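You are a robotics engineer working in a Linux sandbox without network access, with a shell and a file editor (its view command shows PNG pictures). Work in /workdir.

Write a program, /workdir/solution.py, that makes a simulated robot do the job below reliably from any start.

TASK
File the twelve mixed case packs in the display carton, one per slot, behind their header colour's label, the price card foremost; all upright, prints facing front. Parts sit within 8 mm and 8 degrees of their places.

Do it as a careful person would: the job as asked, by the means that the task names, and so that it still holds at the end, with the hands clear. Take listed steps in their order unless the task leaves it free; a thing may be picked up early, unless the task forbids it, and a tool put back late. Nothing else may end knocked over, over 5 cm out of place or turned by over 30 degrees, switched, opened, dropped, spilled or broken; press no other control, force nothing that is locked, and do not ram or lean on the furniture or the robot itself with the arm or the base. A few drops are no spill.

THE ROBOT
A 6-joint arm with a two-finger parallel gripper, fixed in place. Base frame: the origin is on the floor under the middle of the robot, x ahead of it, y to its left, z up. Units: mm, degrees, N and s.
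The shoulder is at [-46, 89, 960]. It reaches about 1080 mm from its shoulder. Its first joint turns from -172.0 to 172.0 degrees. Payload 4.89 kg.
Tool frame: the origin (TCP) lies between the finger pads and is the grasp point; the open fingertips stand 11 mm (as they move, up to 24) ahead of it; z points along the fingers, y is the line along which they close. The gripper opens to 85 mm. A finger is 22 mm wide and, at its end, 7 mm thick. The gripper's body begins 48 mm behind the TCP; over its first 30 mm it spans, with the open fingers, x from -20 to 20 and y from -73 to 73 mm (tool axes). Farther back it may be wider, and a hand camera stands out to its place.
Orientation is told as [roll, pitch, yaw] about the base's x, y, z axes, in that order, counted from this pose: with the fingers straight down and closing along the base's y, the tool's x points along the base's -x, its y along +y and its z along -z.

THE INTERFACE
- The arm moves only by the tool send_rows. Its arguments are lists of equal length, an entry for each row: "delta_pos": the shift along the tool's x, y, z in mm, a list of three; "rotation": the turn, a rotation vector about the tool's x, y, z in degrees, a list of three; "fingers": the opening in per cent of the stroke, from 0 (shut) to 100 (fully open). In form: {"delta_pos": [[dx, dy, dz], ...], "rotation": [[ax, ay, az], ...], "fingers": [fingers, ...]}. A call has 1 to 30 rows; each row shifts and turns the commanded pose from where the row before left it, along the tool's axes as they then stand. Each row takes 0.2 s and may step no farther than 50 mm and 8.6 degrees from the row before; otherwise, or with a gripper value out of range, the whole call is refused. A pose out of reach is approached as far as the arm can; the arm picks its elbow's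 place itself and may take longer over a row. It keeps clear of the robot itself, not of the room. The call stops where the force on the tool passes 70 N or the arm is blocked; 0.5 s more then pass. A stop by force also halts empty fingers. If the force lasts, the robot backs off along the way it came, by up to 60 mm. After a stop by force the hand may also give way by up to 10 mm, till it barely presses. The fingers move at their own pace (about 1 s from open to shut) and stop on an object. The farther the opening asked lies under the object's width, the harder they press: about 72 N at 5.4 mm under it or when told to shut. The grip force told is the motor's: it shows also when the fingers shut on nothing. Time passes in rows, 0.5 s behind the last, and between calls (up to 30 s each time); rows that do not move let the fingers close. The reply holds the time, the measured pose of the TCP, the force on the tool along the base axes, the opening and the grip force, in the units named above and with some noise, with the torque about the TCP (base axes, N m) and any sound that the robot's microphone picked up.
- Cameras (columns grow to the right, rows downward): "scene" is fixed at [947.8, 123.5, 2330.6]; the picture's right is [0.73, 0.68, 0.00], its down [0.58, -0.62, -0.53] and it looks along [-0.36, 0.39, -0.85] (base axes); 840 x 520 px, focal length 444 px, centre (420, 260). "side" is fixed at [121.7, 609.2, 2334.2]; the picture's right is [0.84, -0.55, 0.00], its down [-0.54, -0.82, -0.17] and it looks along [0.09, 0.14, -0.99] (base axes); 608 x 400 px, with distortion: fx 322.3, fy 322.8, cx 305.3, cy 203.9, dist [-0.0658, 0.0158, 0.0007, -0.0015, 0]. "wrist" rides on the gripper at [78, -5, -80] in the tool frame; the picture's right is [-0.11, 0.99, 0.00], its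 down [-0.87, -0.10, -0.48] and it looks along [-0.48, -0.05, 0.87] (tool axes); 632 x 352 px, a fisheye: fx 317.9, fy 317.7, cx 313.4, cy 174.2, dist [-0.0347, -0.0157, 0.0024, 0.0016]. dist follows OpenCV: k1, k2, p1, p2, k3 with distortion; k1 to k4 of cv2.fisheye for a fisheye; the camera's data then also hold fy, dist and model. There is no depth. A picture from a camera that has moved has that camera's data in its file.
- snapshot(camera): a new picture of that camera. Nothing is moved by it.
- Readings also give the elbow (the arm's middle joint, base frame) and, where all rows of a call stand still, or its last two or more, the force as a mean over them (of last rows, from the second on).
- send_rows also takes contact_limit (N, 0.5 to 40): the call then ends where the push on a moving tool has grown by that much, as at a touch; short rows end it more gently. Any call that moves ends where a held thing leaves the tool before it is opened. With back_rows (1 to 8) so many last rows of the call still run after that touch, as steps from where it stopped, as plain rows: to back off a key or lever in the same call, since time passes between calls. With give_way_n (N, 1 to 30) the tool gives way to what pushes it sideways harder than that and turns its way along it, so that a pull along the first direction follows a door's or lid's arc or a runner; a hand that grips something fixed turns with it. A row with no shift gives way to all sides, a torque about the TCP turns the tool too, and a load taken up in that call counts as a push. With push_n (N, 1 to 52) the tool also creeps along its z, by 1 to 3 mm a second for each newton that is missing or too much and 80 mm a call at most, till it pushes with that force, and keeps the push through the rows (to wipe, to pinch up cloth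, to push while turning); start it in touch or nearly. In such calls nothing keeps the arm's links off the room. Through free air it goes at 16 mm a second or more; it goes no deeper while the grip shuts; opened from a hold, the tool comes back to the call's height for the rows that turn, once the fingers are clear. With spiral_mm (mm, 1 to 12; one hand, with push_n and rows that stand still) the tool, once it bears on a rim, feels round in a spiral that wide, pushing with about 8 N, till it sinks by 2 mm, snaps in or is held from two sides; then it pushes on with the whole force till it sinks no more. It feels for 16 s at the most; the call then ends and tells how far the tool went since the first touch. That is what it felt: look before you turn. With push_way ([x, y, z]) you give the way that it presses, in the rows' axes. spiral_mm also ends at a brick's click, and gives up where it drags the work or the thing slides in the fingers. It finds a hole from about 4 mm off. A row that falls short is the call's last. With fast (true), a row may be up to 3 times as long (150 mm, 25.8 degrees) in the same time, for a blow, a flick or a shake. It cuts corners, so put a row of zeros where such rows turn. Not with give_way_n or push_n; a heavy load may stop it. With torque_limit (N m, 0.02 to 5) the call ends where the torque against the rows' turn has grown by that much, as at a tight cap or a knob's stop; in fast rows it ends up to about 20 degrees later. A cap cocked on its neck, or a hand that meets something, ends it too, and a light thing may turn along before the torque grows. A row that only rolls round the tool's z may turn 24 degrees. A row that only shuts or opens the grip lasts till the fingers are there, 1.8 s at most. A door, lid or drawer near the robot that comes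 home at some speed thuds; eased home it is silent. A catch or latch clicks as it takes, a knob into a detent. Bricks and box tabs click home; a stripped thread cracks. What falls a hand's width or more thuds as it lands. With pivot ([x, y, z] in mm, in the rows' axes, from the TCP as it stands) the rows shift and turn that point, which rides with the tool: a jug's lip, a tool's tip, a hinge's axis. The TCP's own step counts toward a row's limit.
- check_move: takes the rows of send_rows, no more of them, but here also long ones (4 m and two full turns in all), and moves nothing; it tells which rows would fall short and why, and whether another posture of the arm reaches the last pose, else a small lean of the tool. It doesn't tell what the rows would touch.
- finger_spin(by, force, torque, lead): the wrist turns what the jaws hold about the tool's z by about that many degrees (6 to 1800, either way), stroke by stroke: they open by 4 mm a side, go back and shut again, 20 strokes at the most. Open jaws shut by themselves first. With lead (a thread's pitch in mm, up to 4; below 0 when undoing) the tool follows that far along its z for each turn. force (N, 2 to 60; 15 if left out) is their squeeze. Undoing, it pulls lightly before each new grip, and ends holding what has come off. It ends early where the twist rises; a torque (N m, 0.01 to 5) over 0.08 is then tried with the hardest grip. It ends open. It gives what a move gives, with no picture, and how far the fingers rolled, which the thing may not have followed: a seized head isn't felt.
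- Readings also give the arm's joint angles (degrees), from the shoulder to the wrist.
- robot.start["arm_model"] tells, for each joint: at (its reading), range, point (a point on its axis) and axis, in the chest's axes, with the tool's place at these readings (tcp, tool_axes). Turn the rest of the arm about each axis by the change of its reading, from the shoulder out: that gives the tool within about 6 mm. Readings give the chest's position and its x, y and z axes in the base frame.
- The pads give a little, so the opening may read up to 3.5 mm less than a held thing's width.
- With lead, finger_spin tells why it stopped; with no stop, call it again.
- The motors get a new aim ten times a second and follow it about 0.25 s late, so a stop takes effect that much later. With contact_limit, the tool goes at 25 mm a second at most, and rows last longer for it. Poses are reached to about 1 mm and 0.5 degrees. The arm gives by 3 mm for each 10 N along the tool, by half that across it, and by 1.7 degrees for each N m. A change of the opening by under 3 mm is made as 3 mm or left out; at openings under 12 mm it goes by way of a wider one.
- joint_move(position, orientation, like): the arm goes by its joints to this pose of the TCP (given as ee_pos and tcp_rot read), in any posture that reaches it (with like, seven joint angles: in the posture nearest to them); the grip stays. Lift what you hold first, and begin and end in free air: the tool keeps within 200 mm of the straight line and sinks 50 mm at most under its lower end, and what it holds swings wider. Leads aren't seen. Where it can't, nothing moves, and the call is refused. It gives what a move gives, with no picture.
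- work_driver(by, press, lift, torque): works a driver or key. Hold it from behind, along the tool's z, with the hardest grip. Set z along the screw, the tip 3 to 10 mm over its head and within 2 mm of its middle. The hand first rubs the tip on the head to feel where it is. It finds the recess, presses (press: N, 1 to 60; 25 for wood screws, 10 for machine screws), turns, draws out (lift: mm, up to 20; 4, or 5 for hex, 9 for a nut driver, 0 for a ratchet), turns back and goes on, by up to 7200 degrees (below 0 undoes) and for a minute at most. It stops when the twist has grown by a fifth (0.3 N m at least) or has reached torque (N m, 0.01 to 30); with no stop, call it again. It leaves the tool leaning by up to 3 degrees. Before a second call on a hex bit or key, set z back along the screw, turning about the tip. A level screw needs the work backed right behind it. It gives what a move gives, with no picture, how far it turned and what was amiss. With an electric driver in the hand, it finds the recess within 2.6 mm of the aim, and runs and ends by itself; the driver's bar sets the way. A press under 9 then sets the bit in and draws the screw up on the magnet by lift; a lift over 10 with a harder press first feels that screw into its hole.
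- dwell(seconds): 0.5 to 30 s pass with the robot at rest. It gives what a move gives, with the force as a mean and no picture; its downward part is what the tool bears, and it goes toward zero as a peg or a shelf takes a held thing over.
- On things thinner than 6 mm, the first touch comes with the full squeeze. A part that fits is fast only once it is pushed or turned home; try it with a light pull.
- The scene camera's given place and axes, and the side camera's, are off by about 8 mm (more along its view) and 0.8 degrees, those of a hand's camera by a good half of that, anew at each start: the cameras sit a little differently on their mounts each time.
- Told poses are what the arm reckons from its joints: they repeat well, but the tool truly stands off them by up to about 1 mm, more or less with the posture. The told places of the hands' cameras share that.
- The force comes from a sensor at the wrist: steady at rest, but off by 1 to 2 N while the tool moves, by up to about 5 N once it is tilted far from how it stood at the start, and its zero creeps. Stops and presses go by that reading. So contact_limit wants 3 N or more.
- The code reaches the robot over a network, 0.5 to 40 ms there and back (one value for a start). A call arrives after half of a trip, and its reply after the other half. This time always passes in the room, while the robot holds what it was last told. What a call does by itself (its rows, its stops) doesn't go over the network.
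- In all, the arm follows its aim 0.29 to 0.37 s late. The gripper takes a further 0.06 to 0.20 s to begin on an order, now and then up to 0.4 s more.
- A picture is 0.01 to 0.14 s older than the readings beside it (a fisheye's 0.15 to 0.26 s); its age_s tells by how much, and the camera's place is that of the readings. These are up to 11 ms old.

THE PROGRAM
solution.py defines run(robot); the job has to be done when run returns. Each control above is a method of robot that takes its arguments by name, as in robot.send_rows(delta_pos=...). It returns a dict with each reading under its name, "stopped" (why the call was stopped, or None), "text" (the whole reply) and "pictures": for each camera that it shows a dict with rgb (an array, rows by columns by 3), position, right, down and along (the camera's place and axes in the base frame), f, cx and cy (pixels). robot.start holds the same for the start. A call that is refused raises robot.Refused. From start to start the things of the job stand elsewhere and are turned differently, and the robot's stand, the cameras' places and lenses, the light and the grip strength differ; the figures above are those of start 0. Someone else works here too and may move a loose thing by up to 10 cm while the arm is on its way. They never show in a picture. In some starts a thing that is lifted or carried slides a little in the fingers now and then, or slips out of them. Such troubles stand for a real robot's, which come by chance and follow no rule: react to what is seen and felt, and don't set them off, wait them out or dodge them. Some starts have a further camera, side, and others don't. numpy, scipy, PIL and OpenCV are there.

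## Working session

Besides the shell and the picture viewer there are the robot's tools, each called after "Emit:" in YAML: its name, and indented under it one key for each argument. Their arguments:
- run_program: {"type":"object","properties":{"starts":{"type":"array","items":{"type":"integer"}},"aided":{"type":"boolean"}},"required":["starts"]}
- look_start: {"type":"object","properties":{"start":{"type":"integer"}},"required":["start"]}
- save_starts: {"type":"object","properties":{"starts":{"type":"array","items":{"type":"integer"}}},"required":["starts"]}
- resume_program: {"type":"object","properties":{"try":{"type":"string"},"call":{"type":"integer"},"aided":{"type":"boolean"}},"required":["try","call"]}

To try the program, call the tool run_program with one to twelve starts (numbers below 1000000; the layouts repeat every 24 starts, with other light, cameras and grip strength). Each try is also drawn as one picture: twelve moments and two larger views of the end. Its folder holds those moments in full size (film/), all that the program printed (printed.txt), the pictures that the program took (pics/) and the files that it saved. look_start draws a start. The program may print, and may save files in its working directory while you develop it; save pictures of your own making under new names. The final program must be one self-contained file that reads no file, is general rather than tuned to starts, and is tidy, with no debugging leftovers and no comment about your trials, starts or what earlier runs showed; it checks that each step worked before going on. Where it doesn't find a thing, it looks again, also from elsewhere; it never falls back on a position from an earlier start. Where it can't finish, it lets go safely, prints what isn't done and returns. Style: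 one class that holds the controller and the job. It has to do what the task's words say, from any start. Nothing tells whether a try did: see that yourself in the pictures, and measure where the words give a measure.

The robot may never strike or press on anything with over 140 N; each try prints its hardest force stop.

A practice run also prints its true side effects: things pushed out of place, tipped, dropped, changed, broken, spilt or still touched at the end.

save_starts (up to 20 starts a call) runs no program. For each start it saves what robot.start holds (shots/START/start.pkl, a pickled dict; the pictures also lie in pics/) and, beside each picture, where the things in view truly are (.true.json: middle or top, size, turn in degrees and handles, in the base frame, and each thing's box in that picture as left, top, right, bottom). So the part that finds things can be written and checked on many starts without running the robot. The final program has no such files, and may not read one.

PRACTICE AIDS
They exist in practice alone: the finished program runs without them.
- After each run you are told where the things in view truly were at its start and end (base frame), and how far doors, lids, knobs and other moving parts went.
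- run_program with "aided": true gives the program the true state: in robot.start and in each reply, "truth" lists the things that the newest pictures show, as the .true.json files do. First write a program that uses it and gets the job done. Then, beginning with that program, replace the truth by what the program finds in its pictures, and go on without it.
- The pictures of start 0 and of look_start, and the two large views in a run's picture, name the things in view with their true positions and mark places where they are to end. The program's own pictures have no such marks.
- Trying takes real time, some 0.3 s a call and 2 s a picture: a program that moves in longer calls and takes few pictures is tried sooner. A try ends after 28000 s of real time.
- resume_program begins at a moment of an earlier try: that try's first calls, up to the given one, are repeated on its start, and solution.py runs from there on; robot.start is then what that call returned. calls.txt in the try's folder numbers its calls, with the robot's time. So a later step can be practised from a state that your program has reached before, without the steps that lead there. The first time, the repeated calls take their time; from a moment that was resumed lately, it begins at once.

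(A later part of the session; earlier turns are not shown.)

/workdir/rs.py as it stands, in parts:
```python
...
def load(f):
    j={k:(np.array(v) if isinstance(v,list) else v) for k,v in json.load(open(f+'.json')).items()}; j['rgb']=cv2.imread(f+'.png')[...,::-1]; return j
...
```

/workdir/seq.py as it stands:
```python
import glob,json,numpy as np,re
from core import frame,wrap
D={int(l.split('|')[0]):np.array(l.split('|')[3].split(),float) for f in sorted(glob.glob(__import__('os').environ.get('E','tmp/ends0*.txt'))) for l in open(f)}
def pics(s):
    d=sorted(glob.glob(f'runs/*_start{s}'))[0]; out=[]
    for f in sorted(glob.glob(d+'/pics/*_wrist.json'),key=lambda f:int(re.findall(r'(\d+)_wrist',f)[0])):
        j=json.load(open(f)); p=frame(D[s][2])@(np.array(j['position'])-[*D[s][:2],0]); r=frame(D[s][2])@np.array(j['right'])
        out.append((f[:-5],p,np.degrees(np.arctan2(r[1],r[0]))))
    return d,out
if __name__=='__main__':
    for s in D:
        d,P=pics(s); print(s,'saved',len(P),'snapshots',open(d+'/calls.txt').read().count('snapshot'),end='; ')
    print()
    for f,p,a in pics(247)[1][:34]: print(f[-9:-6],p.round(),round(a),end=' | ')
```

Emit:
run_program:
  starts: [900001,900027,900053,900079,900105,900131,900157,900183,900209,900235,900261,900287]

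```text
start 900001: the program ran to its end; ended at 1251 s after 677 calls; force stops 0; side effects: none; picture: runs/051_start900001/film.png
truly, at the start (base frame, mm): yellow-topped case pack middle [273.0, 850.0, 863.0], turned 49.0 degrees; teal-topped case pack middle [248.0, 872.0, 863.0], turned 49.0 degrees; pink-topped case pack middle [222.0, 894.0, 863.0], turned 49.0 degrees; pink-topped case pack middle [762.0, 390.0, 863.0], turned -137.0 degrees; yellow-topped case pack middle [785.0, 366.0, 863.0], turned -137.0 degrees; teal-topped case pack middle [349.0, 786.0, 863.0], turned 49.0 degrees; pink-topped case pack middle [693.0, 463.0, 863.0], turned -137.0 degrees; yellow-topped case pack middle [715.0, 439.0, 863.0], turned -137.0 degrees; teal-topped case pack middle [297.0, 829.0, 863.0], turned 49.0 degrees; yellow-topped case pack middle [322.0, 808.0, 863.0], turned 49.0 degrees; teal-topped case pack middle [738.0, 415.0, 863.0], turned -137.0 degrees; pink-topped case pack middle [807.0, 343.0, 863.0], turned -137.0 degrees; price card middle [688.0, 349.0, 793.0], turned -47.0 degrees
truly, at the end (base frame, mm): yellow-topped case pack middle [406.0, 665.0, 863.0], turned -35.0 degrees; teal-topped case pack middle [559.0, 516.0, 863.0], turned -35.0 degrees; pink-topped case pack middle [492.0, 603.0, 863.0], turned -35.0 degrees; pink-topped case pack middle [510.0, 628.0, 863.0], turned -35.0 degrees; yellow-topped case pack middle [382.0, 635.0, 863.0], turned -35.0 degrees; teal-topped case pack middle [596.0, 567.0, 863.0], turned -35.0 degrees; pink-topped case pack middle [525.0, 653.0, 863.0], turned -35.0 degrees; yellow-topped case pack middle [438.0, 711.0, 863.0], turned -35.0 degrees; teal-topped case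 pack middle [576.0, 536.0, 863.0], turned -35.0 degrees; yellow-topped case pack middle [424.0, 690.0, 863.0], turned -35.0 degrees; teal-topped case pack middle [612.0, 588.0, 863.0], turned -35.0 degrees; pink-topped case pack middle [474.0, 578.0, 863.0], turned -35.0 degrees; price card middle [458.0, 555.0, 793.0], turned -35.0 degrees; display carton middle [494.0, 607.0, 772.0], turned -35.0 degrees
Everything is filed.

start 900027: the program ran to its end; ended at 1266 s after 675 calls; force stops 0; side effects: none; picture: runs/051_start900027/film.png
truly, at the start (base frame, mm): yellow-topped case pack middle [185.0, 825.0, 874.0], turned 54.0 degrees; teal-topped case pack middle [756.0, 335.0, 874.0], turned 53.0 degrees; pink-topped case pack middle [785.0, 313.0, 874.0], turned 53.0 degrees; pink-topped case pack middle [244.0, 782.0, 874.0], turned 54.0 degrees; yellow-topped case pack middle [274.0, 760.0, 874.0], turned 54.0 degrees; teal-topped case pack middle [155.0, 846.0, 874.0], turned 54.0 degrees; pink-topped case pack middle [698.0, 380.0, 874.0], turned -127.0 degrees; yellow-topped case pack middle [214.0, 803.0, 874.0], turned -126.0 degrees; teal-topped case pack middle [640.0, 424.0, 874.0], turned -127.0 degrees; yellow-topped case pack middle [727.0, 357.0, 874.0], turned -127.0 degrees; teal-topped case pack middle [669.0, 402.0, 874.0], turned -127.0 degrees; pink-topped case pack middle [303.0, 739.0, 874.0], turned -126.0 degrees; price card middle [661.0, 295.0, 796.0], turned -37.0 degrees; display carton middle [475.0, 570.0, 773.0], turned -39.0 degrees; delivery carton middle [704.0, 351.0, 773.0], turned -37.0 degrees
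truly, at the end (base frame, mm): yellow-topped case pack middle [359.0, 613.0, 874.0], turned -39.0 degrees; teal-topped case pack middle [540.0, 465.0, 874.0], turned -39.0 degrees; pink-topped case pack middle [448.0, 538.0, 874.0], turned -39.0 degrees; pink-topped case pack middle [470.0, 565.0, 874.0], turned -39.0 degrees; yellow-topped case pack middle [399.0, 666.0, 874.0], turned -39.0 degrees; teal-topped case pack middle [562.0, 491.0, 874.0], turned -39.0 degrees; pink-topped case pack middle [511.0, 614.0, 874.0], turned -39.0 degrees; yellow-topped case pack middle [380.0, 638.0, 874.0], turned -39.0 degrees; teal-topped case pack middle [605.0, 543.0, 874.0], turned -39.0 degrees; yellow-topped case pack middle [421.0, 687.0, 874.0], turned -39.0 degrees; teal-topped case pack middle [584.0, 518.0, 874.0], turned -39.0 degrees; pink-topped case pack middle [492.0, 590.0, 874.0], turned -39.0 degrees; price card middle [430.0, 516.0, 796.0], turned -39.0 degrees; display carton middle [475.0, 570.0, 773.0], turned -39.0 degrees
Everything is filed.

start 900053: the program ran to its end; ended at 1054 s after 589 calls; force stops 0; side effects: none; picture: runs/051_start900053/film.png
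truly, at the start (base frame, mm): yellow-topped case pack middle [228.0, 763.0, 876.0], turned 45.0 degrees; teal-topped case pack middle [177.0, 815.0, 876.0], turned 45.0 degrees; pink-topped case pack middle [765.0, 307.0, 876.0], turned -132.0 degrees; pink-topped case pack middle [151.0, 841.0, 876.0], turned 45.0 degrees; yellow-topped case pack middle [203.0, 789.0, 876.0], turned 45.0 degrees; teal-topped case pack middle [684.0, 381.0, 876.0], turned -132.0 degrees; pink-topped case pack middle [281.0, 710.0, 876.0], turned 45.0 degrees; yellow-topped case pack middle [658.0, 404.0, 876.0], turned -132.0 degrees; teal-topped case pack middle [255.0, 737.0, 876.0], turned 45.0 degrees; yellow-topped case pack middle [739.0, 330.0, 876.0], turned -132.0 degrees; teal-topped case pack middle [713.0, 355.0, 876.0], turned -132.0 degrees; pink-topped case pack middle [631.0, 428.0, 876.0], turned -132.0 degrees; price card middle [641.0, 298.0, 798.0], turned -42.0 degrees; delivery carton middle [199.0, 765.0, 775.0], turned -45.0 degrees
truly, at the end (base frame, mm): yellow-topped case pack middle [388.0, 663.0, 876.0], turned -42.0 degrees; teal-topped case pack middle [512.0, 451.0, 876.0], turned -42.0 degrees; pink-topped case pack middle [427.0, 530.0, 876.0], turned -42.0 degrees; pink-topped case pack middle [449.0, 554.0, 876.0], turned -42.0 degrees; yellow-topped case pack middle [362.0, 633.0, 876.0], turned -42.0 degrees; teal-topped case pack middle [585.0, 532.0, 876.0], turned -42.0 degrees; pink-topped case pack middle [476.0, 584.0, 876.0], turned -42.0 degrees; yellow-topped case pack middle [409.0, 682.0, 876.0], turned -42.0 degrees; teal-topped case pack middle [540.0, 480.0, 876.0], turned -42.0 degrees; yellow-topped case pack middle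 [343.0, 612.0, 876.0], turned -42.0 degrees; teal-topped case pack middle [562.0, 505.0, 876.0], turned -42.0 degrees; pink-topped case pack middle [499.0, 610.0, 876.0], turned -42.0 degrees; price card middle [409.0, 509.0, 798.0], turned -42.0 degrees; display carton middle [456.0, 563.0, 775.0], turned -42.0 degrees
Everything is filed.

start 900079: the program ran to its end; ended at 2291 s after 1056 calls; force stops 0; side effects: filed b6 on the floor; picture: runs/051_start900079/film.png
truly, at the start (base frame, mm): yellow-topped case pack middle [822.0, 232.0, 890.0], turned -134.0 degrees; teal-topped case pack middle [412.0, 672.0, 890.0], turned 43.0 degrees; pink-topped case pack middle [769.0, 283.0, 890.0], turned -134.0 degrees; pink-topped case pack middle [742.0, 309.0, 890.0], turned -134.0 degrees; yellow-topped case pack middle [361.0, 726.0, 890.0], turned 43.0 degrees; teal-topped case pack middle [437.0, 646.0, 890.0], turned 43.0 degrees; pink-topped case pack middle [849.0, 207.0, 890.0], turned -134.0 degrees; yellow-topped case pack middle [387.0, 699.0, 890.0], turned 43.0 degrees; teal-topped case pack middle [311.0, 779.0, 890.0], turned 43.0 degrees; yellow-topped case pack middle [796.0, 257.0, 890.0], turned -134.0 degrees; teal-topped case pack middle [875.0, 181.0, 890.0], turned -134.0 degrees; pink-topped case pack middle [336.0, 752.0, 890.0], turned 43.0 degrees; price card middle [749.0, 177.0, 812.0], turned -44.0 degrees; delivery carton middle [798.0, 228.0, 789.0], turned -44.0 degrees
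truly, at the end (base frame, mm): yellow-topped case pack middle [526.0, 575.0, 890.0], turned -46.0 degrees; teal-topped case pack middle [689.0, 404.0, 890.0], turned -46.0 degrees; pink-topped case pack middle [607.0, 490.0, 890.0], turned -46.0 degrees; pink-topped case pack middle [625.0, 507.0, 890.0], turned -46.0 degrees; yellow-topped case pack middle [477.0, 527.0, 890.0], turned -46.0 degrees; teal-topped case pack middle [706.0, 421.0, 890.0], turned -46.0 degrees; pink-topped case pack middle [849.0, 207.0, 890.0], turned -134.0 degrees; yellow-topped case pack middle [501.0, 551.0, 890.0], turned -46.0 degrees; teal-topped case pack middle [322.0, 791.0, 890.0], turned 40.0 degrees; yellow-topped case pack middle [551.0, 599.0, 890.0], turned -46.0 degrees; teal-topped case pack middle [875.0, 181.0, 890.0], turned -134.0 degrees; pink-topped case pack middle [-789.0, -483.0, 14.0], turned -62.0 degrees; price card middle [533.0, 419.0, 812.0], turned -46.0 degrees; delivery carton middle [364.0, 713.0, 789.0], turned -50.0 degrees
Stopped early: the held thing goes into neither slot.
Not filed: a pink pack, a teal pack, a pink pack, a teal pack.

start 900105: the program ran to its end; ended at 1037 s after 566 calls; force stops 0; side effects: none; picture: runs/051_start900105/film.png
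truly, at the start (base frame, mm): yellow-topped case pack middle [858.0, 280.0, 878.0], turned -137.0 degrees; teal-topped case pack middle [316.0, 800.0, 878.0], turned 40.0 degrees; pink-topped case pack middle [810.0, 331.0, 878.0], turned -137.0 degrees; pink-topped case pack middle [361.0, 745.0, 878.0], turned 40.0 degrees; yellow-topped case pack middle [384.0, 718.0, 878.0], turned 40.0 degrees; teal-topped case pack middle [761.0, 383.0, 878.0], turned -137.0 degrees; pink-topped case pack middle [293.0, 827.0, 878.0], turned 40.0 degrees; yellow-topped case pack middle [406.0, 691.0, 878.0], turned 40.0 degrees; teal-topped case pack middle [786.0, 357.0, 878.0], turned -137.0 degrees; yellow-topped case pack middle [883.0, 254.0, 878.0], turned -137.0 degrees; teal-topped case pack middle [338.0, 773.0, 878.0], turned 40.0 degrees; pink-topped case pack middle [834.0, 305.0, 878.0], turned -137.0 degrees; price card middle [760.0, 256.0, 803.0], turned -47.0 degrees
truly, at the end (base frame, mm): yellow-topped case pack middle [496.0, 605.0, 878.0], turned -50.0 degrees; teal-topped case pack middle [620.0, 411.0, 878.0], turned -50.0 degrees; pink-topped case pack middle [620.0, 560.0, 878.0], turned -50.0 degrees; pink-topped case pack middle [577.0, 521.0, 878.0], turned -50.0 degrees; yellow-topped case pack middle [524.0, 626.0, 878.0], turned -50.0 degrees; teal-topped case pack middle [697.0, 476.0, 878.0], turned -50.0 degrees; pink-topped case pack middle [547.0, 498.0, 878.0], turned -50.0 degrees; yellow-topped case pack middle [554.0, 651.0, 878.0], turned -50.0 degrees; teal-topped case pack middle [674.0, 458.0, 878.0], turned -50.0 degrees; yellow-topped case pack middle [477.0, 587.0, 878.0], turned -50.0 degrees; teal-topped case pack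 middle [649.0, 434.0, 878.0], turned -50.0 degrees; pink-topped case pack middle [599.0, 541.0, 878.0], turned -50.0 degrees; price card middle [526.0, 482.0, 803.0], turned -50.0 degrees; display carton middle [579.0, 525.0, 780.0], turned -50.0 degrees; delivery carton middle [333.0, 749.0, 780.0], turned -50.0 degrees
Everything is filed.

start 900131: the program ran to its end; ended at 1048 s after 582 calls; force stops 0; side effects: none; picture: runs/051_start900131/film.png
truly, at the start (base frame, mm): yellow-topped case pack middle [393.0, 761.0, 884.0], turned -145.0 degrees; teal-topped case pack middle [357.0, 813.0, 884.0], turned 35.0 degrees; pink-topped case pack middle [417.0, 728.0, 884.0], turned 35.0 degrees; pink-topped case pack middle [336.0, 841.0, 884.0], turned -145.0 degrees; yellow-topped case pack middle [377.0, 785.0, 884.0], turned 35.0 degrees; teal-topped case pack middle [433.0, 705.0, 884.0], turned 35.0 degrees; pink-topped case pack middle [855.0, 319.0, 884.0], turned 39.0 degrees; yellow-topped case pack middle [829.0, 351.0, 884.0], turned 39.0 degrees; teal-topped case pack middle [895.0, 271.0, 884.0], turned -141.0 degrees; yellow-topped case pack middle [784.0, 405.0, 884.0], turned 39.0 degrees; teal-topped case pack middle [811.0, 373.0, 884.0], turned -141.0 degrees; pink-topped case pack middle [877.0, 293.0, 884.0], turned 39.0 degrees; price card middle [775.0, 281.0, 810.0], turned -51.0 degrees
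truly, at the end (base frame, mm): yellow-topped case pack middle [523.0, 616.0, 884.0], turned -41.0 degrees; teal-topped case pack middle [688.0, 470.0, 884.0], turned -41.0 degrees; pink-topped case pack middle [624.0, 562.0, 884.0], turned -42.0 degrees; pink-topped case pack middle [602.0, 540.0, 884.0], turned -41.0 degrees; yellow-topped case pack middle [499.0, 588.0, 884.0], turned -41.0 degrees; teal-topped case pack middle [711.0, 494.0, 884.0], turned -41.0 degrees; pink-topped case pack middle [649.0, 591.0, 884.0], turned -41.0 degrees; yellow-topped case pack middle [539.0, 637.0, 884.0], turned -41.0 degrees; teal-topped case pack middle [668.0, 445.0, 884.0], turned -41.0 degrees; yellow-topped case pack middle [562.0, 660.0, 884.0], turned -41.0 degrees; teal-topped case pack middle [728.0, 514.0, 884.0], turned -41.0 degrees; pink-topped case pack middle [583.0, 516.0, 884.0], turned -42.0 degrees; price card middle [563.0, 495.0, 810.0], turned -41.0 degrees; display carton middle [609.0, 547.0, 788.0], turned -41.0 degrees
Everything is filed.

start 900157: the program ran to its end; ended at 1065 s after 580 calls; force stops 0; side effects: none; picture: runs/051_start900157/film.png
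truly, at the start (base frame, mm): yellow-topped case pack middle [230.0, 743.0, 875.0], turned 51.0 degrees; teal-topped case pack middle [290.0, 695.0, 875.0], turned 51.0 degrees; pink-topped case pack middle [317.0, 672.0, 875.0], turned -129.0 degrees; pink-topped case pack middle [202.0, 765.0, 875.0], turned 51.0 degrees; yellow-topped case pack middle [345.0, 650.0, 875.0], turned 51.0 degrees; teal-topped case pack middle [262.0, 717.0, 875.0], turned -129.0 degrees; pink-topped case pack middle [744.0, 255.0, 875.0], turned 51.0 degrees; yellow-topped case pack middle [684.0, 303.0, 875.0], turned -129.0 degrees; teal-topped case pack middle [712.0, 281.0, 875.0], turned -129.0 degrees; yellow-topped case pack middle [795.0, 214.0, 875.0], turned 51.0 degrees; teal-topped case pack middle [767.0, 237.0, 875.0], turned -129.0 degrees; pink-topped case pack middle [656.0, 325.0, 875.0], turned -129.0 degrees; price card middle [673.0, 199.0, 799.0], turned -39.0 degrees; delivery carton middle [716.0, 253.0, 777.0], turned -39.0 degrees
truly, at the end (base frame, mm): yellow-topped case pack middle [399.0, 545.0, 875.0], turned -37.0 degrees; teal-topped case pack middle [597.0, 432.0, 875.0], turned -37.0 degrees; pink-topped case pack middle [485.0, 476.0, 875.0], turned -36.0 degrees; pink-topped case pack middle [465.0, 447.0, 875.0], turned -36.0 degrees; yellow-topped case pack middle [414.0, 567.0, 875.0], turned -37.0 degrees; teal-topped case pack middle [579.0, 411.0, 875.0], turned -36.0 degrees; pink-topped case pack middle [508.0, 505.0, 875.0], turned -36.0 degrees; yellow-topped case pack middle [435.0, 601.0, 875.0], turned -36.0 degrees; teal-topped case pack middle [619.0, 464.0, 875.0], turned -36.0 degrees; yellow-topped case pack middle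 [378.0, 518.0, 875.0], turned -36.0 degrees; teal-topped case pack middle [560.0, 384.0, 875.0], turned -36.0 degrees; pink-topped case pack middle [524.0, 526.0, 875.0], turned -36.0 degrees; price card middle [450.0, 427.0, 799.0], turned -36.0 degrees; display carton middle [492.0, 482.0, 777.0], turned -37.0 degrees
Everything is filed.

start 900183: the program ran to its end; ended at 1183 s after 627 calls; force stops 0; side effects: none; picture: runs/051_start900183/film.png
truly, at the start (base frame, mm): yellow-topped case pack middle [155.0, 864.0, 863.0], turned 55.0 degrees; teal-topped case pack middle [268.0, 784.0, 863.0], turned 55.0 degrees; pink-topped case pack middle [738.0, 379.0, 863.0], turned -133.0 degrees; pink-topped case pack middle [291.0, 768.0, 863.0], turned 55.0 degrees; yellow-topped case pack middle [209.0, 826.0, 863.0], turned 55.0 degrees; teal-topped case pack middle [241.0, 803.0, 863.0], turned 55.0 degrees; pink-topped case pack middle [665.0, 448.0, 863.0], turned -133.0 degrees; yellow-topped case pack middle [645.0, 467.0, 863.0], turned -133.0 degrees; teal-topped case pack middle [718.0, 398.0, 863.0], turned -133.0 degrees; yellow-topped case pack middle [767.0, 352.0, 863.0], turned -133.0 degrees; teal-topped case pack middle [186.0, 842.0, 863.0], turned 55.0 degrees; pink-topped case pack middle [690.0, 425.0, 863.0], turned -133.0 degrees; price card middle [647.0, 351.0, 791.0], turned -43.0 degrees
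truly, at the end (base frame, mm): yellow-topped case pack middle [361.0, 655.0, 863.0], turned -50.0 degrees; teal-topped case pack middle [525.0, 510.0, 863.0], turned -50.0 degrees; pink-topped case pack middle [407.0, 553.0, 863.0], turned -50.0 degrees; pink-topped case pack middle [436.0, 576.0, 863.0], turned -50.0 degrees; yellow-topped case pack middle [382.0, 672.0, 863.0], turned -50.0 degrees; teal-topped case pack middle [498.0, 488.0, 863.0], turned -50.0 degrees; pink-topped case pack middle [475.0, 610.0, 863.0], turned -50.0 degrees; yellow-topped case pack middle [408.0, 697.0, 863.0], turned -50.0 degrees; teal-topped case pack middle [544.0, 530.0, 863.0], turned -50.0 degrees; yellow-topped case pack middle [339.0, 639.0, 863.0], turned -50.0 degrees; teal-topped case pack middle [475.0, 469.0, 863.0], turned -50.0 degrees; pink-topped case pack middle [458.0, 598.0, 863.0], turned -50.0 degrees; price card middle [388.0, 536.0, 791.0], turned -50.0 degrees; display carton middle [437.0, 578.0, 770.0], turned -50.0 degrees; delivery carton middle [215.0, 800.0, 770.0], turned -35.0 degrees
Everything is filed.

start 900209: the program ran to its end; ended at 1225 s after 645 calls; force stops 0; side effects: none; picture: runs/051_start900209/film.png
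truly, at the start (base frame, mm): yellow-topped case pack middle [227.0, 805.0, 874.0], turned 40.0 degrees; teal-topped case pack middle [249.0, 778.0, 874.0], turned 40.0 degrees; pink-topped case pack middle [809.0, 239.0, 874.0], turned -135.0 degrees; pink-topped case pack middle [293.0, 725.0, 874.0], turned 40.0 degrees; yellow-topped case pack middle [688.0, 362.0, 874.0], turned 45.0 degrees; teal-topped case pack middle [717.0, 333.0, 874.0], turned -136.0 degrees; pink-topped case pack middle [765.0, 283.0, 874.0], turned 44.0 degrees; yellow-topped case pack middle [337.0, 672.0, 874.0], turned 40.0 degrees; teal-topped case pack middle [275.0, 747.0, 874.0], turned 40.0 degrees; yellow-topped case pack middle [737.0, 313.0, 874.0], turned 45.0 degrees; teal-topped case pack middle [785.0, 263.0, 874.0], turned -136.0 degrees; pink-topped case pack middle [315.0, 699.0, 874.0], turned -140.0 degrees; price card middle [690.0, 238.0, 800.0], turned -46.0 degrees; display carton middle [515.0, 515.0, 778.0], turned -36.0 degrees; delivery carton middle [270.0, 724.0, 778.0], turned -50.0 degrees
truly, at the end (base frame, mm): yellow-topped case pack middle [399.0, 546.0, 874.0], turned -36.0 degrees; teal-topped case pack middle [600.0, 447.0, 874.0], turned -36.0 degrees; pink-topped case pack middle [488.0, 480.0, 874.0], turned -36.0 degrees; pink-topped case pack middle [507.0, 506.0, 874.0], turned -36.0 degrees; yellow-topped case pack middle [455.0, 622.0, 873.0], turned -36.0 degrees; teal-topped case pack middle [640.0, 501.0, 873.0], turned -36.0 degrees; pink-topped case pack middle [550.0, 565.0, 874.0], turned -36.0 degrees; yellow-topped case pack middle [417.0, 572.0, 874.0], turned -36.0 degrees; teal-topped case pack middle [618.0, 468.0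, 874.0], turned -35.0 degrees; yellow-topped case pack middle [442.0, 604.0, 873.0], turned -36.0 degrees; teal-topped case pack middle [580.0, 419.0, 874.0], turned -36.0 degrees; pink-topped case pack middle [529.0, 537.0, 874.0], turned -36.0 degrees; price card middle [474.0, 461.0, 800.0], turned -36.0 degrees; display carton middle [514.0, 516.0, 778.0], turned -36.0 degrees
Everything is filed.

start 900235: the program ran to its end; ended at 1147 s after 623 calls; force stops 0; side effects: none; picture: runs/051_start900235/film.png
truly, at the start (base frame, mm): yellow-topped case pack middle [860.0, 203.0, 862.0], turned -143.0 degrees; teal-topped case pack middle [884.0, 171.0, 862.0], turned -143.0 degrees; pink-topped case pack middle [421.0, 672.0, 862.0], turned 38.0 degrees; pink-topped case pack middle [442.0, 647.0, 862.0], turned 38.0 degrees; yellow-topped case pack middle [919.0, 124.0, 862.0], turned 37.0 degrees; teal-topped case pack middle [482.0, 595.0, 862.0], turned 38.0 degrees; pink-topped case pack middle [462.0, 621.0, 862.0], turned -142.0 degrees; yellow-topped case pack middle [845.0, 224.0, 862.0], turned -143.0 degrees; teal-topped case pack middle [385.0, 718.0, 862.0], turned 38.0 degrees; yellow-topped case pack middle [822.0, 255.0, 862.0], turned 37.0 degrees; teal-topped case pack middle [900.0, 150.0, 862.0], turned -143.0 degrees; pink-topped case pack middle [401.0, 698.0, 862.0], turned -142.0 degrees; price card middle [807.0, 138.0, 792.0], turned -53.0 degrees; delivery carton middle [420.0, 646.0, 772.0], turned -52.0 degrees
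truly, at the end (base frame, mm): yellow-topped case pack middle [527.0, 470.0, 862.0], turned -46.0 degrees; teal-topped case pack middle [714.0, 360.0, 862.0], turned -46.0 degrees; pink-topped case pack middle [598.0, 395.0, 862.0], turned -46.0 degrees; pink-topped case pack middle [620.0, 414.0, 862.0], turned -46.0 degrees; yellow-topped case pack middle [504.0, 449.0, 862.0], turned -47.0 degrees; teal-topped case pack middle [694.0, 340.0, 862.0], turned -46.0 degrees; pink-topped case pack middle [638.0, 433.0, 862.0], turned -46.0 degrees; yellow-topped case pack middle [548.0, 491.0, 862.0], turned -46.0 degrees; teal-topped case pack middle [670.0, 318.0, 862.0], turned -46.0 degrees; yellow-topped case pack middle [571.0, 512.0, 862.0], turned -46.0 degrees; teal-topped case pack middle [646.0, 293.0, 862.0], turned -46.0 degrees; pink-topped case pack middle [572.0, 370.0, 862.0], turned -46.0 degrees; price card middle [556.0, 354.0, 792.0], turned -46.0 degrees; display carton middle [602.0, 398.0, 772.0], turned -46.0 degrees; delivery carton middle [420.0, 646.0, 772.0], turned -52.0 degrees
Everything is filed.

start 900261: the program ran to its end; ended at 1275 s after 685 calls; force stops 0; side effects: none; picture: runs/051_start900261/film.png
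truly, at the start (base frame, mm): yellow-topped case pack middle [772.0, 287.0, 869.0], turned 51.0 degrees; teal-topped case pack middle [720.0, 330.0, 869.0], turned 51.0 degrees; pink-topped case pack middle [227.0, 733.0, 869.0], turned 33.0 degrees; pink-topped case pack middle [668.0, 372.0, 869.0], turned 51.0 degrees; yellow-topped case pack middle [643.0, 393.0, 869.0], turned 51.0 degrees; teal-topped case pack middle [264.0, 677.0, 869.0], turned 33.0 degrees; pink-topped case pack middle [282.0, 649.0, 869.0], turned -147.0 degrees; yellow-topped case pack middle [694.0, 351.0, 869.0], turned -129.0 degrees; teal-topped case pack middle [245.0, 705.0, 869.0], turned -147.0 degrees; yellow-topped case pack middle [208.0, 761.0, 869.0], turned -147.0 degrees; teal-topped case pack middle [190.0, 789.0, 869.0], turned -147.0 degrees; pink-topped case pack middle [746.0, 308.0, 869.0], turned -129.0 degrees; price card middle [657.0, 274.0, 798.0], turned -39.0 degrees; display carton middle [454.0, 512.0, 777.0], turned -47.0 degrees; delivery carton middle [223.0, 707.0, 777.0], turned -57.0 degrees
truly, at the end (base frame, mm): yellow-topped case pack middle [353.0, 563.0, 869.0], turned -47.0 degrees; teal-topped case pack middle [571.0, 473.0, 869.0], turned -47.0 degrees; pink-topped case pack middle [445.0, 504.0, 869.0], turned -47.0 degrees; pink-topped case pack middle [493.0, 550.0, 869.0], turned -47.0 degrees; yellow-topped case pack middle [424.0, 630.0, 869.0], turned -47.0 degrees; teal-topped case pack middle [543.0, 451.0, 869.0], turned -47.0 degrees; pink-topped case pack middle [472.0, 529.0, 869.0], turned -47.0 degrees; yellow-topped case pack middle [400.0, 609.0, 869.0], turned -47.0 degrees; teal-topped case pack middle [523.0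, 430.0, 869.0], turned -47.0 degrees; yellow-topped case pack middle [376.0, 587.0, 869.0], turned -47.0 degrees; teal-topped case pack middle [499.0, 408.0, 869.0], turned -47.0 degrees; pink-topped case pack middle [423.0, 486.0, 869.0], turned -47.0 degrees; price card middle [407.0, 468.0, 798.0], turned -47.0 degrees; display carton middle [454.0, 512.0, 777.0], turned -47.0 degrees; delivery carton middle [223.0, 707.0, 777.0], turned -57.0 degrees
Everything is filed.

start 900287: the program ran to its end; ended at 1215 s after 652 calls; force stops 0; side effects: none; picture: runs/051_start900287/film.png
truly, at the start (base frame, mm): yellow-topped case pack middle [392.0, 774.0, 860.0], turned 57.0 degrees; teal-topped case pack middle [359.0, 795.0, 860.0], turned 57.0 degrees; pink-topped case pack middle [420.0, 756.0, 860.0], turned 57.0 degrees; pink-topped case pack middle [853.0, 369.0, 860.0], turned -151.0 degrees; yellow-topped case pack middle [475.0, 720.0, 860.0], turned 57.0 degrees; teal-topped case pack middle [503.0, 703.0, 860.0], turned 57.0 degrees; pink-topped case pack middle [901.0, 282.0, 860.0], turned -151.0 degrees; yellow-topped case pack middle [920.0, 247.0, 860.0], turned -151.0 degrees; teal-topped case pack middle [885.0, 310.0, 860.0], turned -151.0 degrees; yellow-topped case pack middle [448.0, 738.0, 860.0], turned 57.0 degrees; teal-topped case pack middle [869.0, 339.0, 860.0], turned -151.0 degrees; pink-topped case pack middle [933.0, 224.0, 860.0], turned -151.0 degrees; price card middle [823.0, 254.0, 790.0], turned -61.0 degrees; display carton middle [646.0, 492.0, 769.0], turned -42.0 degrees
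truly, at the end (base frame, mm): yellow-topped case pack middle [560.0, 556.0, 860.0], turned -42.0 degrees; teal-topped case pack middle [697.0, 389.0, 860.0], turned -42.0 degrees; pink-topped case pack middle [643.0, 489.0, 860.0], turned -42.0 degrees; pink-topped case pack middle [681.0, 531.0, 860.0], turned -42.0 degrees; yellow-topped case pack middle [604.0, 604.0, 860.0], turned -42.0 degrees; teal-topped case pack middle [718.0, 413.0, 860.0], turned -42.0 degrees; pink-topped case pack middle [665.0, 510.0, 860.0], turned -42.0 degrees; yellow-topped case pack middle [540.0, 530.0, 860.0], turned -42.0 degrees; teal-topped case pack middle [744.0, 441.0, 860.0], turned -42.0 degrees; yellow-topped case pack middle [585.0, 582.0, 860.0], turned -42.0 degrees; teal-topped case pack middle [764.0, 465.0, 860.0], turned -42.0 degrees; pink-topped case pack middle [618.0, 461.0, 860.0], turned -42.0 degrees; price card middle [603.0, 445.0, 790.0], turned -42.0 degrees; display carton middle [646.0, 492.0, 769.0], turned -42.0 degrees
Everything is filed.
```

View /workdir/runs/051_start900079/film.png

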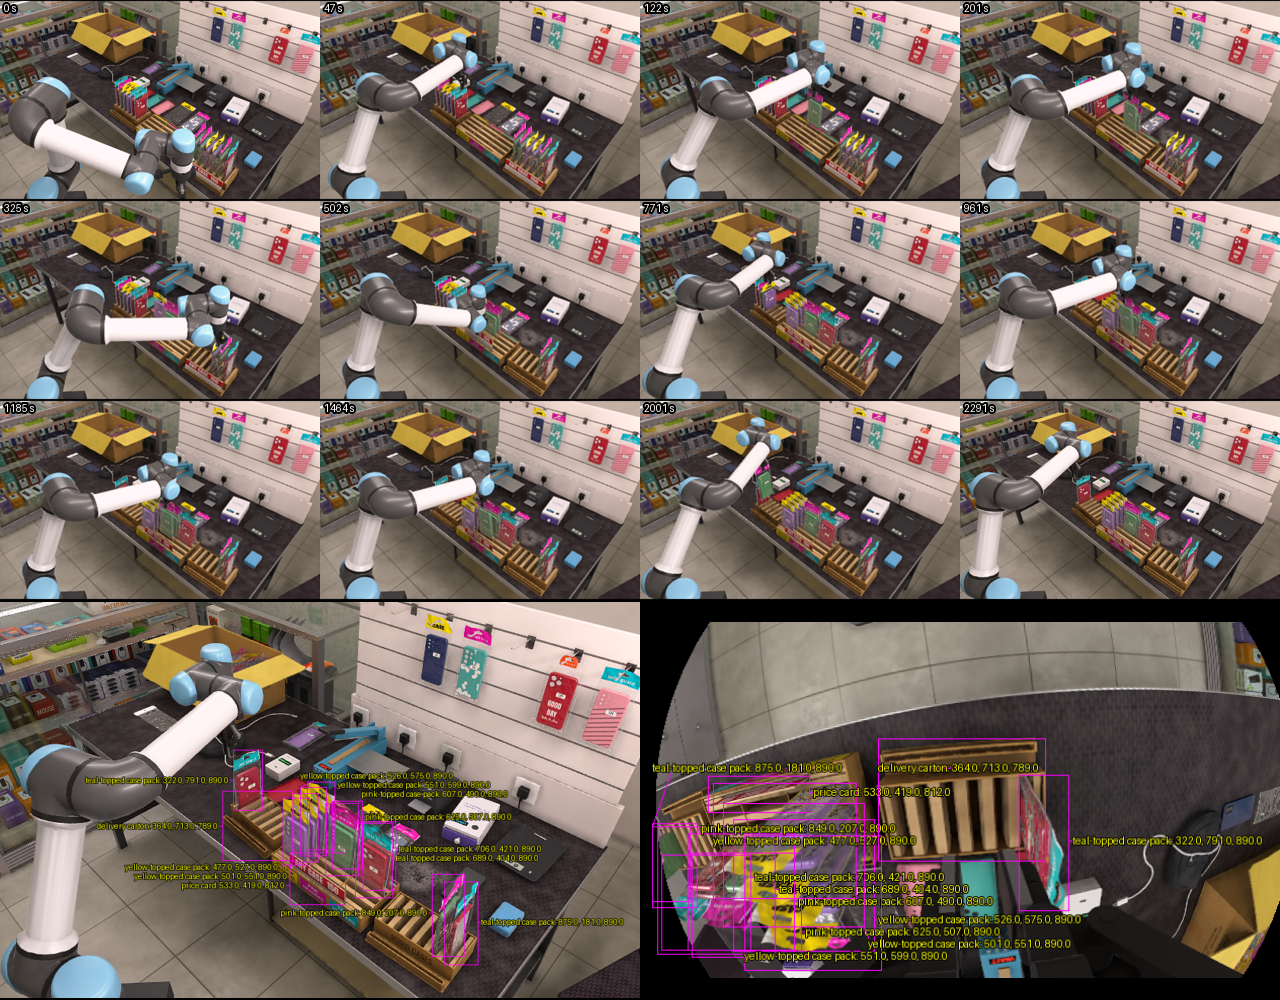

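```bash
cd /workdir && cp solution.py good_v5.py && cp -r src src_v5; ls runs/051_start900079 runs/051_start900079/film; ls runs/051_start900079/pics | wc -l; head -5 runs/051_start900079/calls.txt; cat seq2.py m3.py callsof.py
```

```text
runs/051_start900079:
calls.txt
film
film.png
pics
printed.txt
solution.py

runs/051_start900079/film:
00_0s.png
01_47s.png
02_122s.png
03_201s.png
04_325s.png
05_502s.png
06_771s.png
07_961s.png
08_1185s.png
09_1464s.png
10_2001s.png
11_2291s.png
260
1 1.6 s send_rows
2 5.3 s send_rows
3 6.3 s dwell
4 6.3 s snapshot
5 12.5 s send_rows
from seq import *
def code(p,a):
    a=abs(a)
    if a<105: return 'h'          # held over the display
    if a<155: return 'i'          # reading a pack in a delivery carton
    return 'g' if abs(p[0])>165 else 'v'
if __name__=='__main__':
  for s in D:
    d,P=pics(s); c=''.join(code(p,a) for f,p,a in P); k=c.index('i',8)
    items=re.findall(r'[^v]*v+',c[k:]); odd=[]; pos=k
    for it in items:
        if it not in('iggghhv','gghhhv'): odd.append(f"{it}@{P[pos][0][-9:-6]}")
        pos+=len(it)
    print(s,len(items),odd)
import sys,glob,cv2,numpy as np
d=sys.argv[1]; F=sorted(glob.glob(d+'/pics/*_wrist.png'),key=lambda f:int(f.split('/')[-1].split('_')[0]))
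lo,hi=int(sys.argv[2]),int(sys.argv[3]); cols=int(sys.argv[4]) if len(sys.argv)>4 else 3
ims=[]
for f in F:
    n=int(f.split('/')[-1].split('_')[0])
    if lo<=n<=hi:
        im=cv2.imread(f); cv2.putText(im,str(n),(5,22),0,.8,(0,0,255),2); ims.append(im)
while len(ims)%cols: ims.append(0*ims[0])
cv2.imwrite('tmp/m.png',np.vstack([np.hstack(ims[k:k+cols]) for k in range(0,len(ims),cols)]))
import sys
from seq2 import *
for a in sys.argv[1:]:
    s,lo,hi=map(int,a.split(':')); d,P=pics(s); L=[l.split() for l in open(d+'/calls.txt')]; C=[int(l[0]) for l in L if l[-1]=='snapshot']
    S=[(p[0][-9:-6],c,code(*p[1:]),p[1].round(1).tolist()) for p,c in zip(P[1:],C) if lo<=int(p[0][-9:-6])<=hi]; print(s,S)
    if hi-lo<30: print(' '.join(f'{l[0]}:{l[1]}{l[-1][1]}' for l in L[S[0][1]-1:S[-1][1]]))
```

```bash
cd /workdir && cat seq.py | head -30; python3 - <<'EOF'
import json,glob,numpy as np
from core import *
d='runs/051_start900079'
L=[l.split() for l in open(d+'/calls.txt')]; C=[(int(l[0]),l[1]) for l in L if l[-1]=='snapshot']
F=sorted(glob.glob(d+'/pics/*_wrist.json'))
print(len(F),len(C),F[:3])
for f,c in list(zip(F[1:],C))[60:]:
    j=json.load(open(f)); print(f[-14:-11],c,np.round(j['position'],1),np.round(j['along'],2))
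EOF
```

```text
import glob,json,numpy as np,re
from core import frame,wrap
D={int(l.split('|')[0]):np.array(l.split('|')[3].split(),float) for f in sorted(glob.glob(__import__('os').environ.get('E','tmp/ends0*.txt'))) for l in open(f)}
def pics(s):
    d=sorted(glob.glob(f'runs/*_start{s}'))[0]; out=[]
    for f in sorted(glob.glob(d+'/pics/*_wrist.json'),key=lambda f:int(re.findall(r'(\d+)_wrist',f)[0])):
        j=json.load(open(f)); p=frame(D[s][2])@(np.array(j['position'])-[*D[s][:2],0]); r=frame(D[s][2])@np.array(j['right'])
        out.append((f[:-5],p,np.degrees(np.arctan2(r[1],r[0]))))
    return d,out
if __name__=='__main__':
    for s in D:
        d,P=pics(s); print(s,'saved',len(P),'snapshots',open(d+'/calls.txt').read().count('snapshot'),end='; ')
    print()
    for f,p,a in pics(247)[1][:34]: print(f[-9:-6],p.round(),round(a),end=' | ')
128 127 ['runs/051_start900079/pics/000_wrist.json', 'runs/051_start900079/pics/005_wrist.json', 'runs/051_start900079/pics/009_wrist.json']
314 (317, '555.5') [691.5 225.1 928. ] [ 0.27 -0.23 -0.94]
319 (334, '599.7') [ 475.6  468.1 1220.6] [ 0.27 -0.24 -0.93]
322 (337, '603.2') [ 479.1  469.6 1030.8] [ 0.27 -0.24 -0.93]
338 (340, '607.0') [ 364.9  258.5 1106.1] [ 0.52  0.53 -0.67]
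341 (348, '620.1') [ 460.3  409.3 1133.1] [-0.07  0.71 -0.7 ]
345 (351, '622.9') [ 324.5  542.2 1138. ] [ 0.31  0.33 -0.89]
353 (354, '628.6') [ 383.   591.5 1083.4] [ 0.24  0.27 -0.93]
356 (357, '632.9') [ 383.3  591.8 1153.3] [ 0.24  0.27 -0.93]
359 (377, '678.2') [ 524.1  352.3 1226.3] [ 0.27 -0.24 -0.93]
362 (381, '682.7') [ 655.8  475.  1186.3] [ 0.27 -0.24 -0.93]
381 (384, '686.4') [ 572.7  292.3 1132.5] [ 0.44  0.45 -0.78]
384 (395, '703.3') [ 435.6  436.1 1132.7] [-0.07  0.71 -0.7 ]
387 (398, '706.0') [ 299.2  568.5 1139. ] [ 0.31  0.33 -0.89]
396 (401, '711.7') [ 357.7  619.1 1083.9] [ 0.24  0.26 -0.94]
399 (404, '715.8') [ 357.5  619.4 1154.2] [ 0.24  0.26 -0.94]
402 (420, '756.5') [ 522.7  349.5 1223.7] [ 0.27 -0.24 -0.93]
405 (423, '760.0') [ 630.4  451.5 1185.7] [ 0.27 -0.24 -0.93]
426 (426, '763.7') [ 547.2  268.4 1133. ] [ 0.44  0.46 -0.78]
430 (435, '778.1') [ 410.9  463.5 1132.4] [-0.07  0.71 -0.7 ]
433 (438, '780.8') [ 273.5  596.  1137.1] [ 0.31  0.33 -0.89]
445 (441, '786.5') [ 333.7  644.5 1083.5] [ 0.24  0.27 -0.93]
448 (444, '790.4') [ 333.7  644.7 1152.9] [ 0.24  0.27 -0.93]
451 (461, '834.3') [ 362.3  520.9 1223.9] [ 0.27 -0.23 -0.93]
454 (464, '837.8') [ 443.6  597.6 1185.4] [ 0.27 -0.24 -0.93]
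471 (467, '841.5') [ 359.8  415.7 1133.5] [ 0.44  0.45 -0.78]
474 (475, '854.6') [ 385.2  489.7 1132.7] [-0.07  0.71 -0.7 ]
477 (480, '861.6') [ 248.9  622.1 1139.2] [ 0.31  0.33 -0.89]
487 (483, '863.7') [ 307.4  672.9 1085. ] [ 0.24  0.26 -0.94]
490 (486, '867.4') [ 308.2  672.9 1154. ] [ 0.24  0.26 -0.94]
493 (495, '881.6') [ 363.   521.2 1225.5] [ 0.26 -0.24 -0.94]
496 (498, '884.3') [ 418.9  573.8 1188.5] [ 0.26 -0.23 -0.94]
514 (501, '890.0') [ 332.8  391.9 1132.5] [ 0.44  0.45 -0.77]
517 (504, '894.2') [ 360.1  516.2 1132.8] [-0.07  0.71 -0.7 ]
520 (526, '946.8') [ 223.2  648.4 1138.4] [ 0.31  0.34 -0.89]
528 (547, '996.9') [ 282.1  698.9 1083.9] [ 0.24  0.26 -0.93]
534 (560, '1031.7') [ 359.8  516.8 1133. ] [-0.07  0.71 -0.7 ]
537 (576, '1073.0') [ 360.8  516.  1132.2] [-0.07  0.71 -0.7 ]
540 (589, '1108.0') [ 222.6  648.7 1137.7] [ 0.31  0.33 -0.89]
549 (609, '1155.1') [ 281.8  700.  1083.7] [ 0.24  0.27 -0.93]
552 (622, '1189.0') [ 281.8  699.9 1153.4] [ 0.24  0.27 -0.93]
555 (644, '1240.5') [ 432.8  426.2 1225.3] [ 0.27 -0.24 -0.93]
558 (656, '1272.7') [ 525.3  511.3 1186.7] [ 0.27 -0.24 -0.93]
581 (677, '1321.7') [ 525.2  511.  1186. ] [ 0.27 -0.23 -0.94]
603 (689, '1354.4') [ 525.4  510.5 1185.7] [ 0.26 -0.24 -0.94]
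617 (710, '1405.9') [ 524.5  511.9 1186. ] [ 0.26 -0.24 -0.94]
634 (724, '1442.5') [ 522.5  515.  1185.9] [ 0.26 -0.24 -0.93]
647 (748, '1499.3') [ 521.5  514.8 1185.7] [ 0.27 -0.24 -0.93]
668 (762, '1535.8') [ 518.3  517.6 1185.8] [ 0.26 -0.24 -0.94]
682 (785, '1589.5') [ 518.5  518.3 1186.1] [ 0.27 -0.24 -0.93]
704 (797, '1626.0') [ 520.4  519.  1186. ] [ 0.26 -0.24 -0.94]
717 (800, '1630.4') [ 519.3  519.2 1186.1] [ 0.26 -0.24 -0.94]
739 (813, '1665.1') [ 519.7  517.7 1186.7] [ 0.26 -0.24 -0.94]
751 (828, '1702.7') [ 518.1  518.3 1185.9] [ 0.27 -0.24 -0.93]
773 (843, '1740.6') [ 519.4  518.7 1186.1] [ 0.26 -0.23 -0.94]
787 (867, '1796.5') [ 518.8  518.5 1185.7] [ 0.27 -0.24 -0.93]
812 (881, '1831.2') [ 518.8  519.  1185.7] [ 0.26 -0.24 -0.93]
826 (904, '1885.0') [ 520.2  517.6 1186.8] [ 0.26 -0.24 -0.94]
850 (918, '1920.4') [ 518.1  518.2 1186.2] [ 0.26 -0.23 -0.94]
863 (936, '1965.1') [ 175.4  599.2 1224.1] [ 0.24  0.27 -0.93]
866 (950, '2002.1') [ 282.8  698.9 1186.6] [ 0.24  0.27 -0.93]
879 (968, '2046.6') [ 282.8  699.9 1185.7] [ 0.23  0.27 -0.93]
894 (979, '2077.5') [ 282.4  700.8 1185.8] [ 0.24  0.26 -0.93]
910 (991, '2111.9') [ 281.7  700.3 1186.3] [ 0.24  0.26 -0.94]
934 (1003, '2143.7') [ 280.9  699.  1186.5] [ 0.23  0.26 -0.94]
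949 (1015, '2177.8') [ 278.3  700.  1185.7] [ 0.25  0.25 -0.93]
972 (1026, '2208.2') [ 278.7  698.7 1186.3] [ 0.23  0.26 -0.94]
987 (1042, '2249.0') [ 277.6  700.1 1186.5] [ 0.24  0.26 -0.94]
```

```bash
cd /workdir && python3 - <<'EOF'
import cv2,numpy as np
d='runs/051_start900079/film/'
ims=[cv2.imread(d+n) for n in('07_961s.png','08_1185s.png','09_1464s.png','10_2001s.png')]
print(ims[0].shape)
h,w=ims[0].shape[:2]
cr=[cv2.resize(i[int(.1*h):int(.85*h),int(.28*w):int(.72*w)],(640,680),interpolation=cv2.INTER_CUBIC) for i in ims]
cv2.imwrite('tmp/m.png',np.vstack([np.hstack(cr[:2]),np.hstack(cr[2:])]))
EOF
```

```text
(400, 640, 3)
```

View /workdir/tmp/m.png

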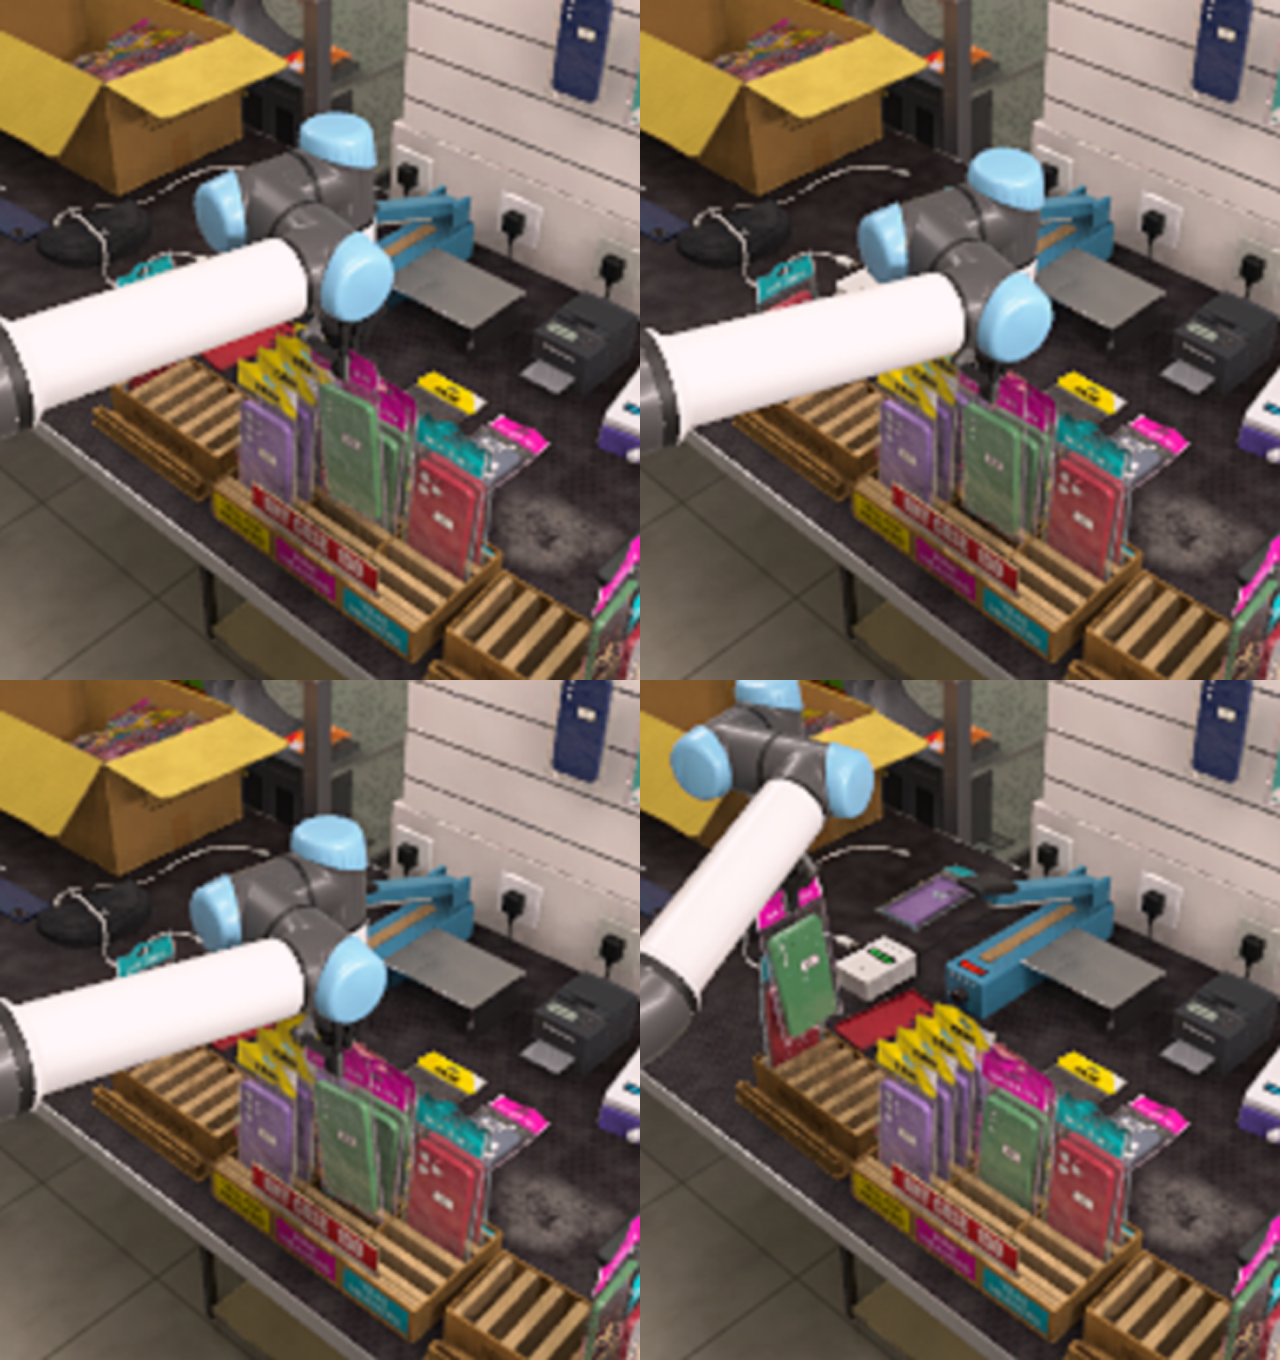

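```bash
cd /workdir && python3 m3.py runs/051_start900079 517 603 3
```

```text
(no output)
```

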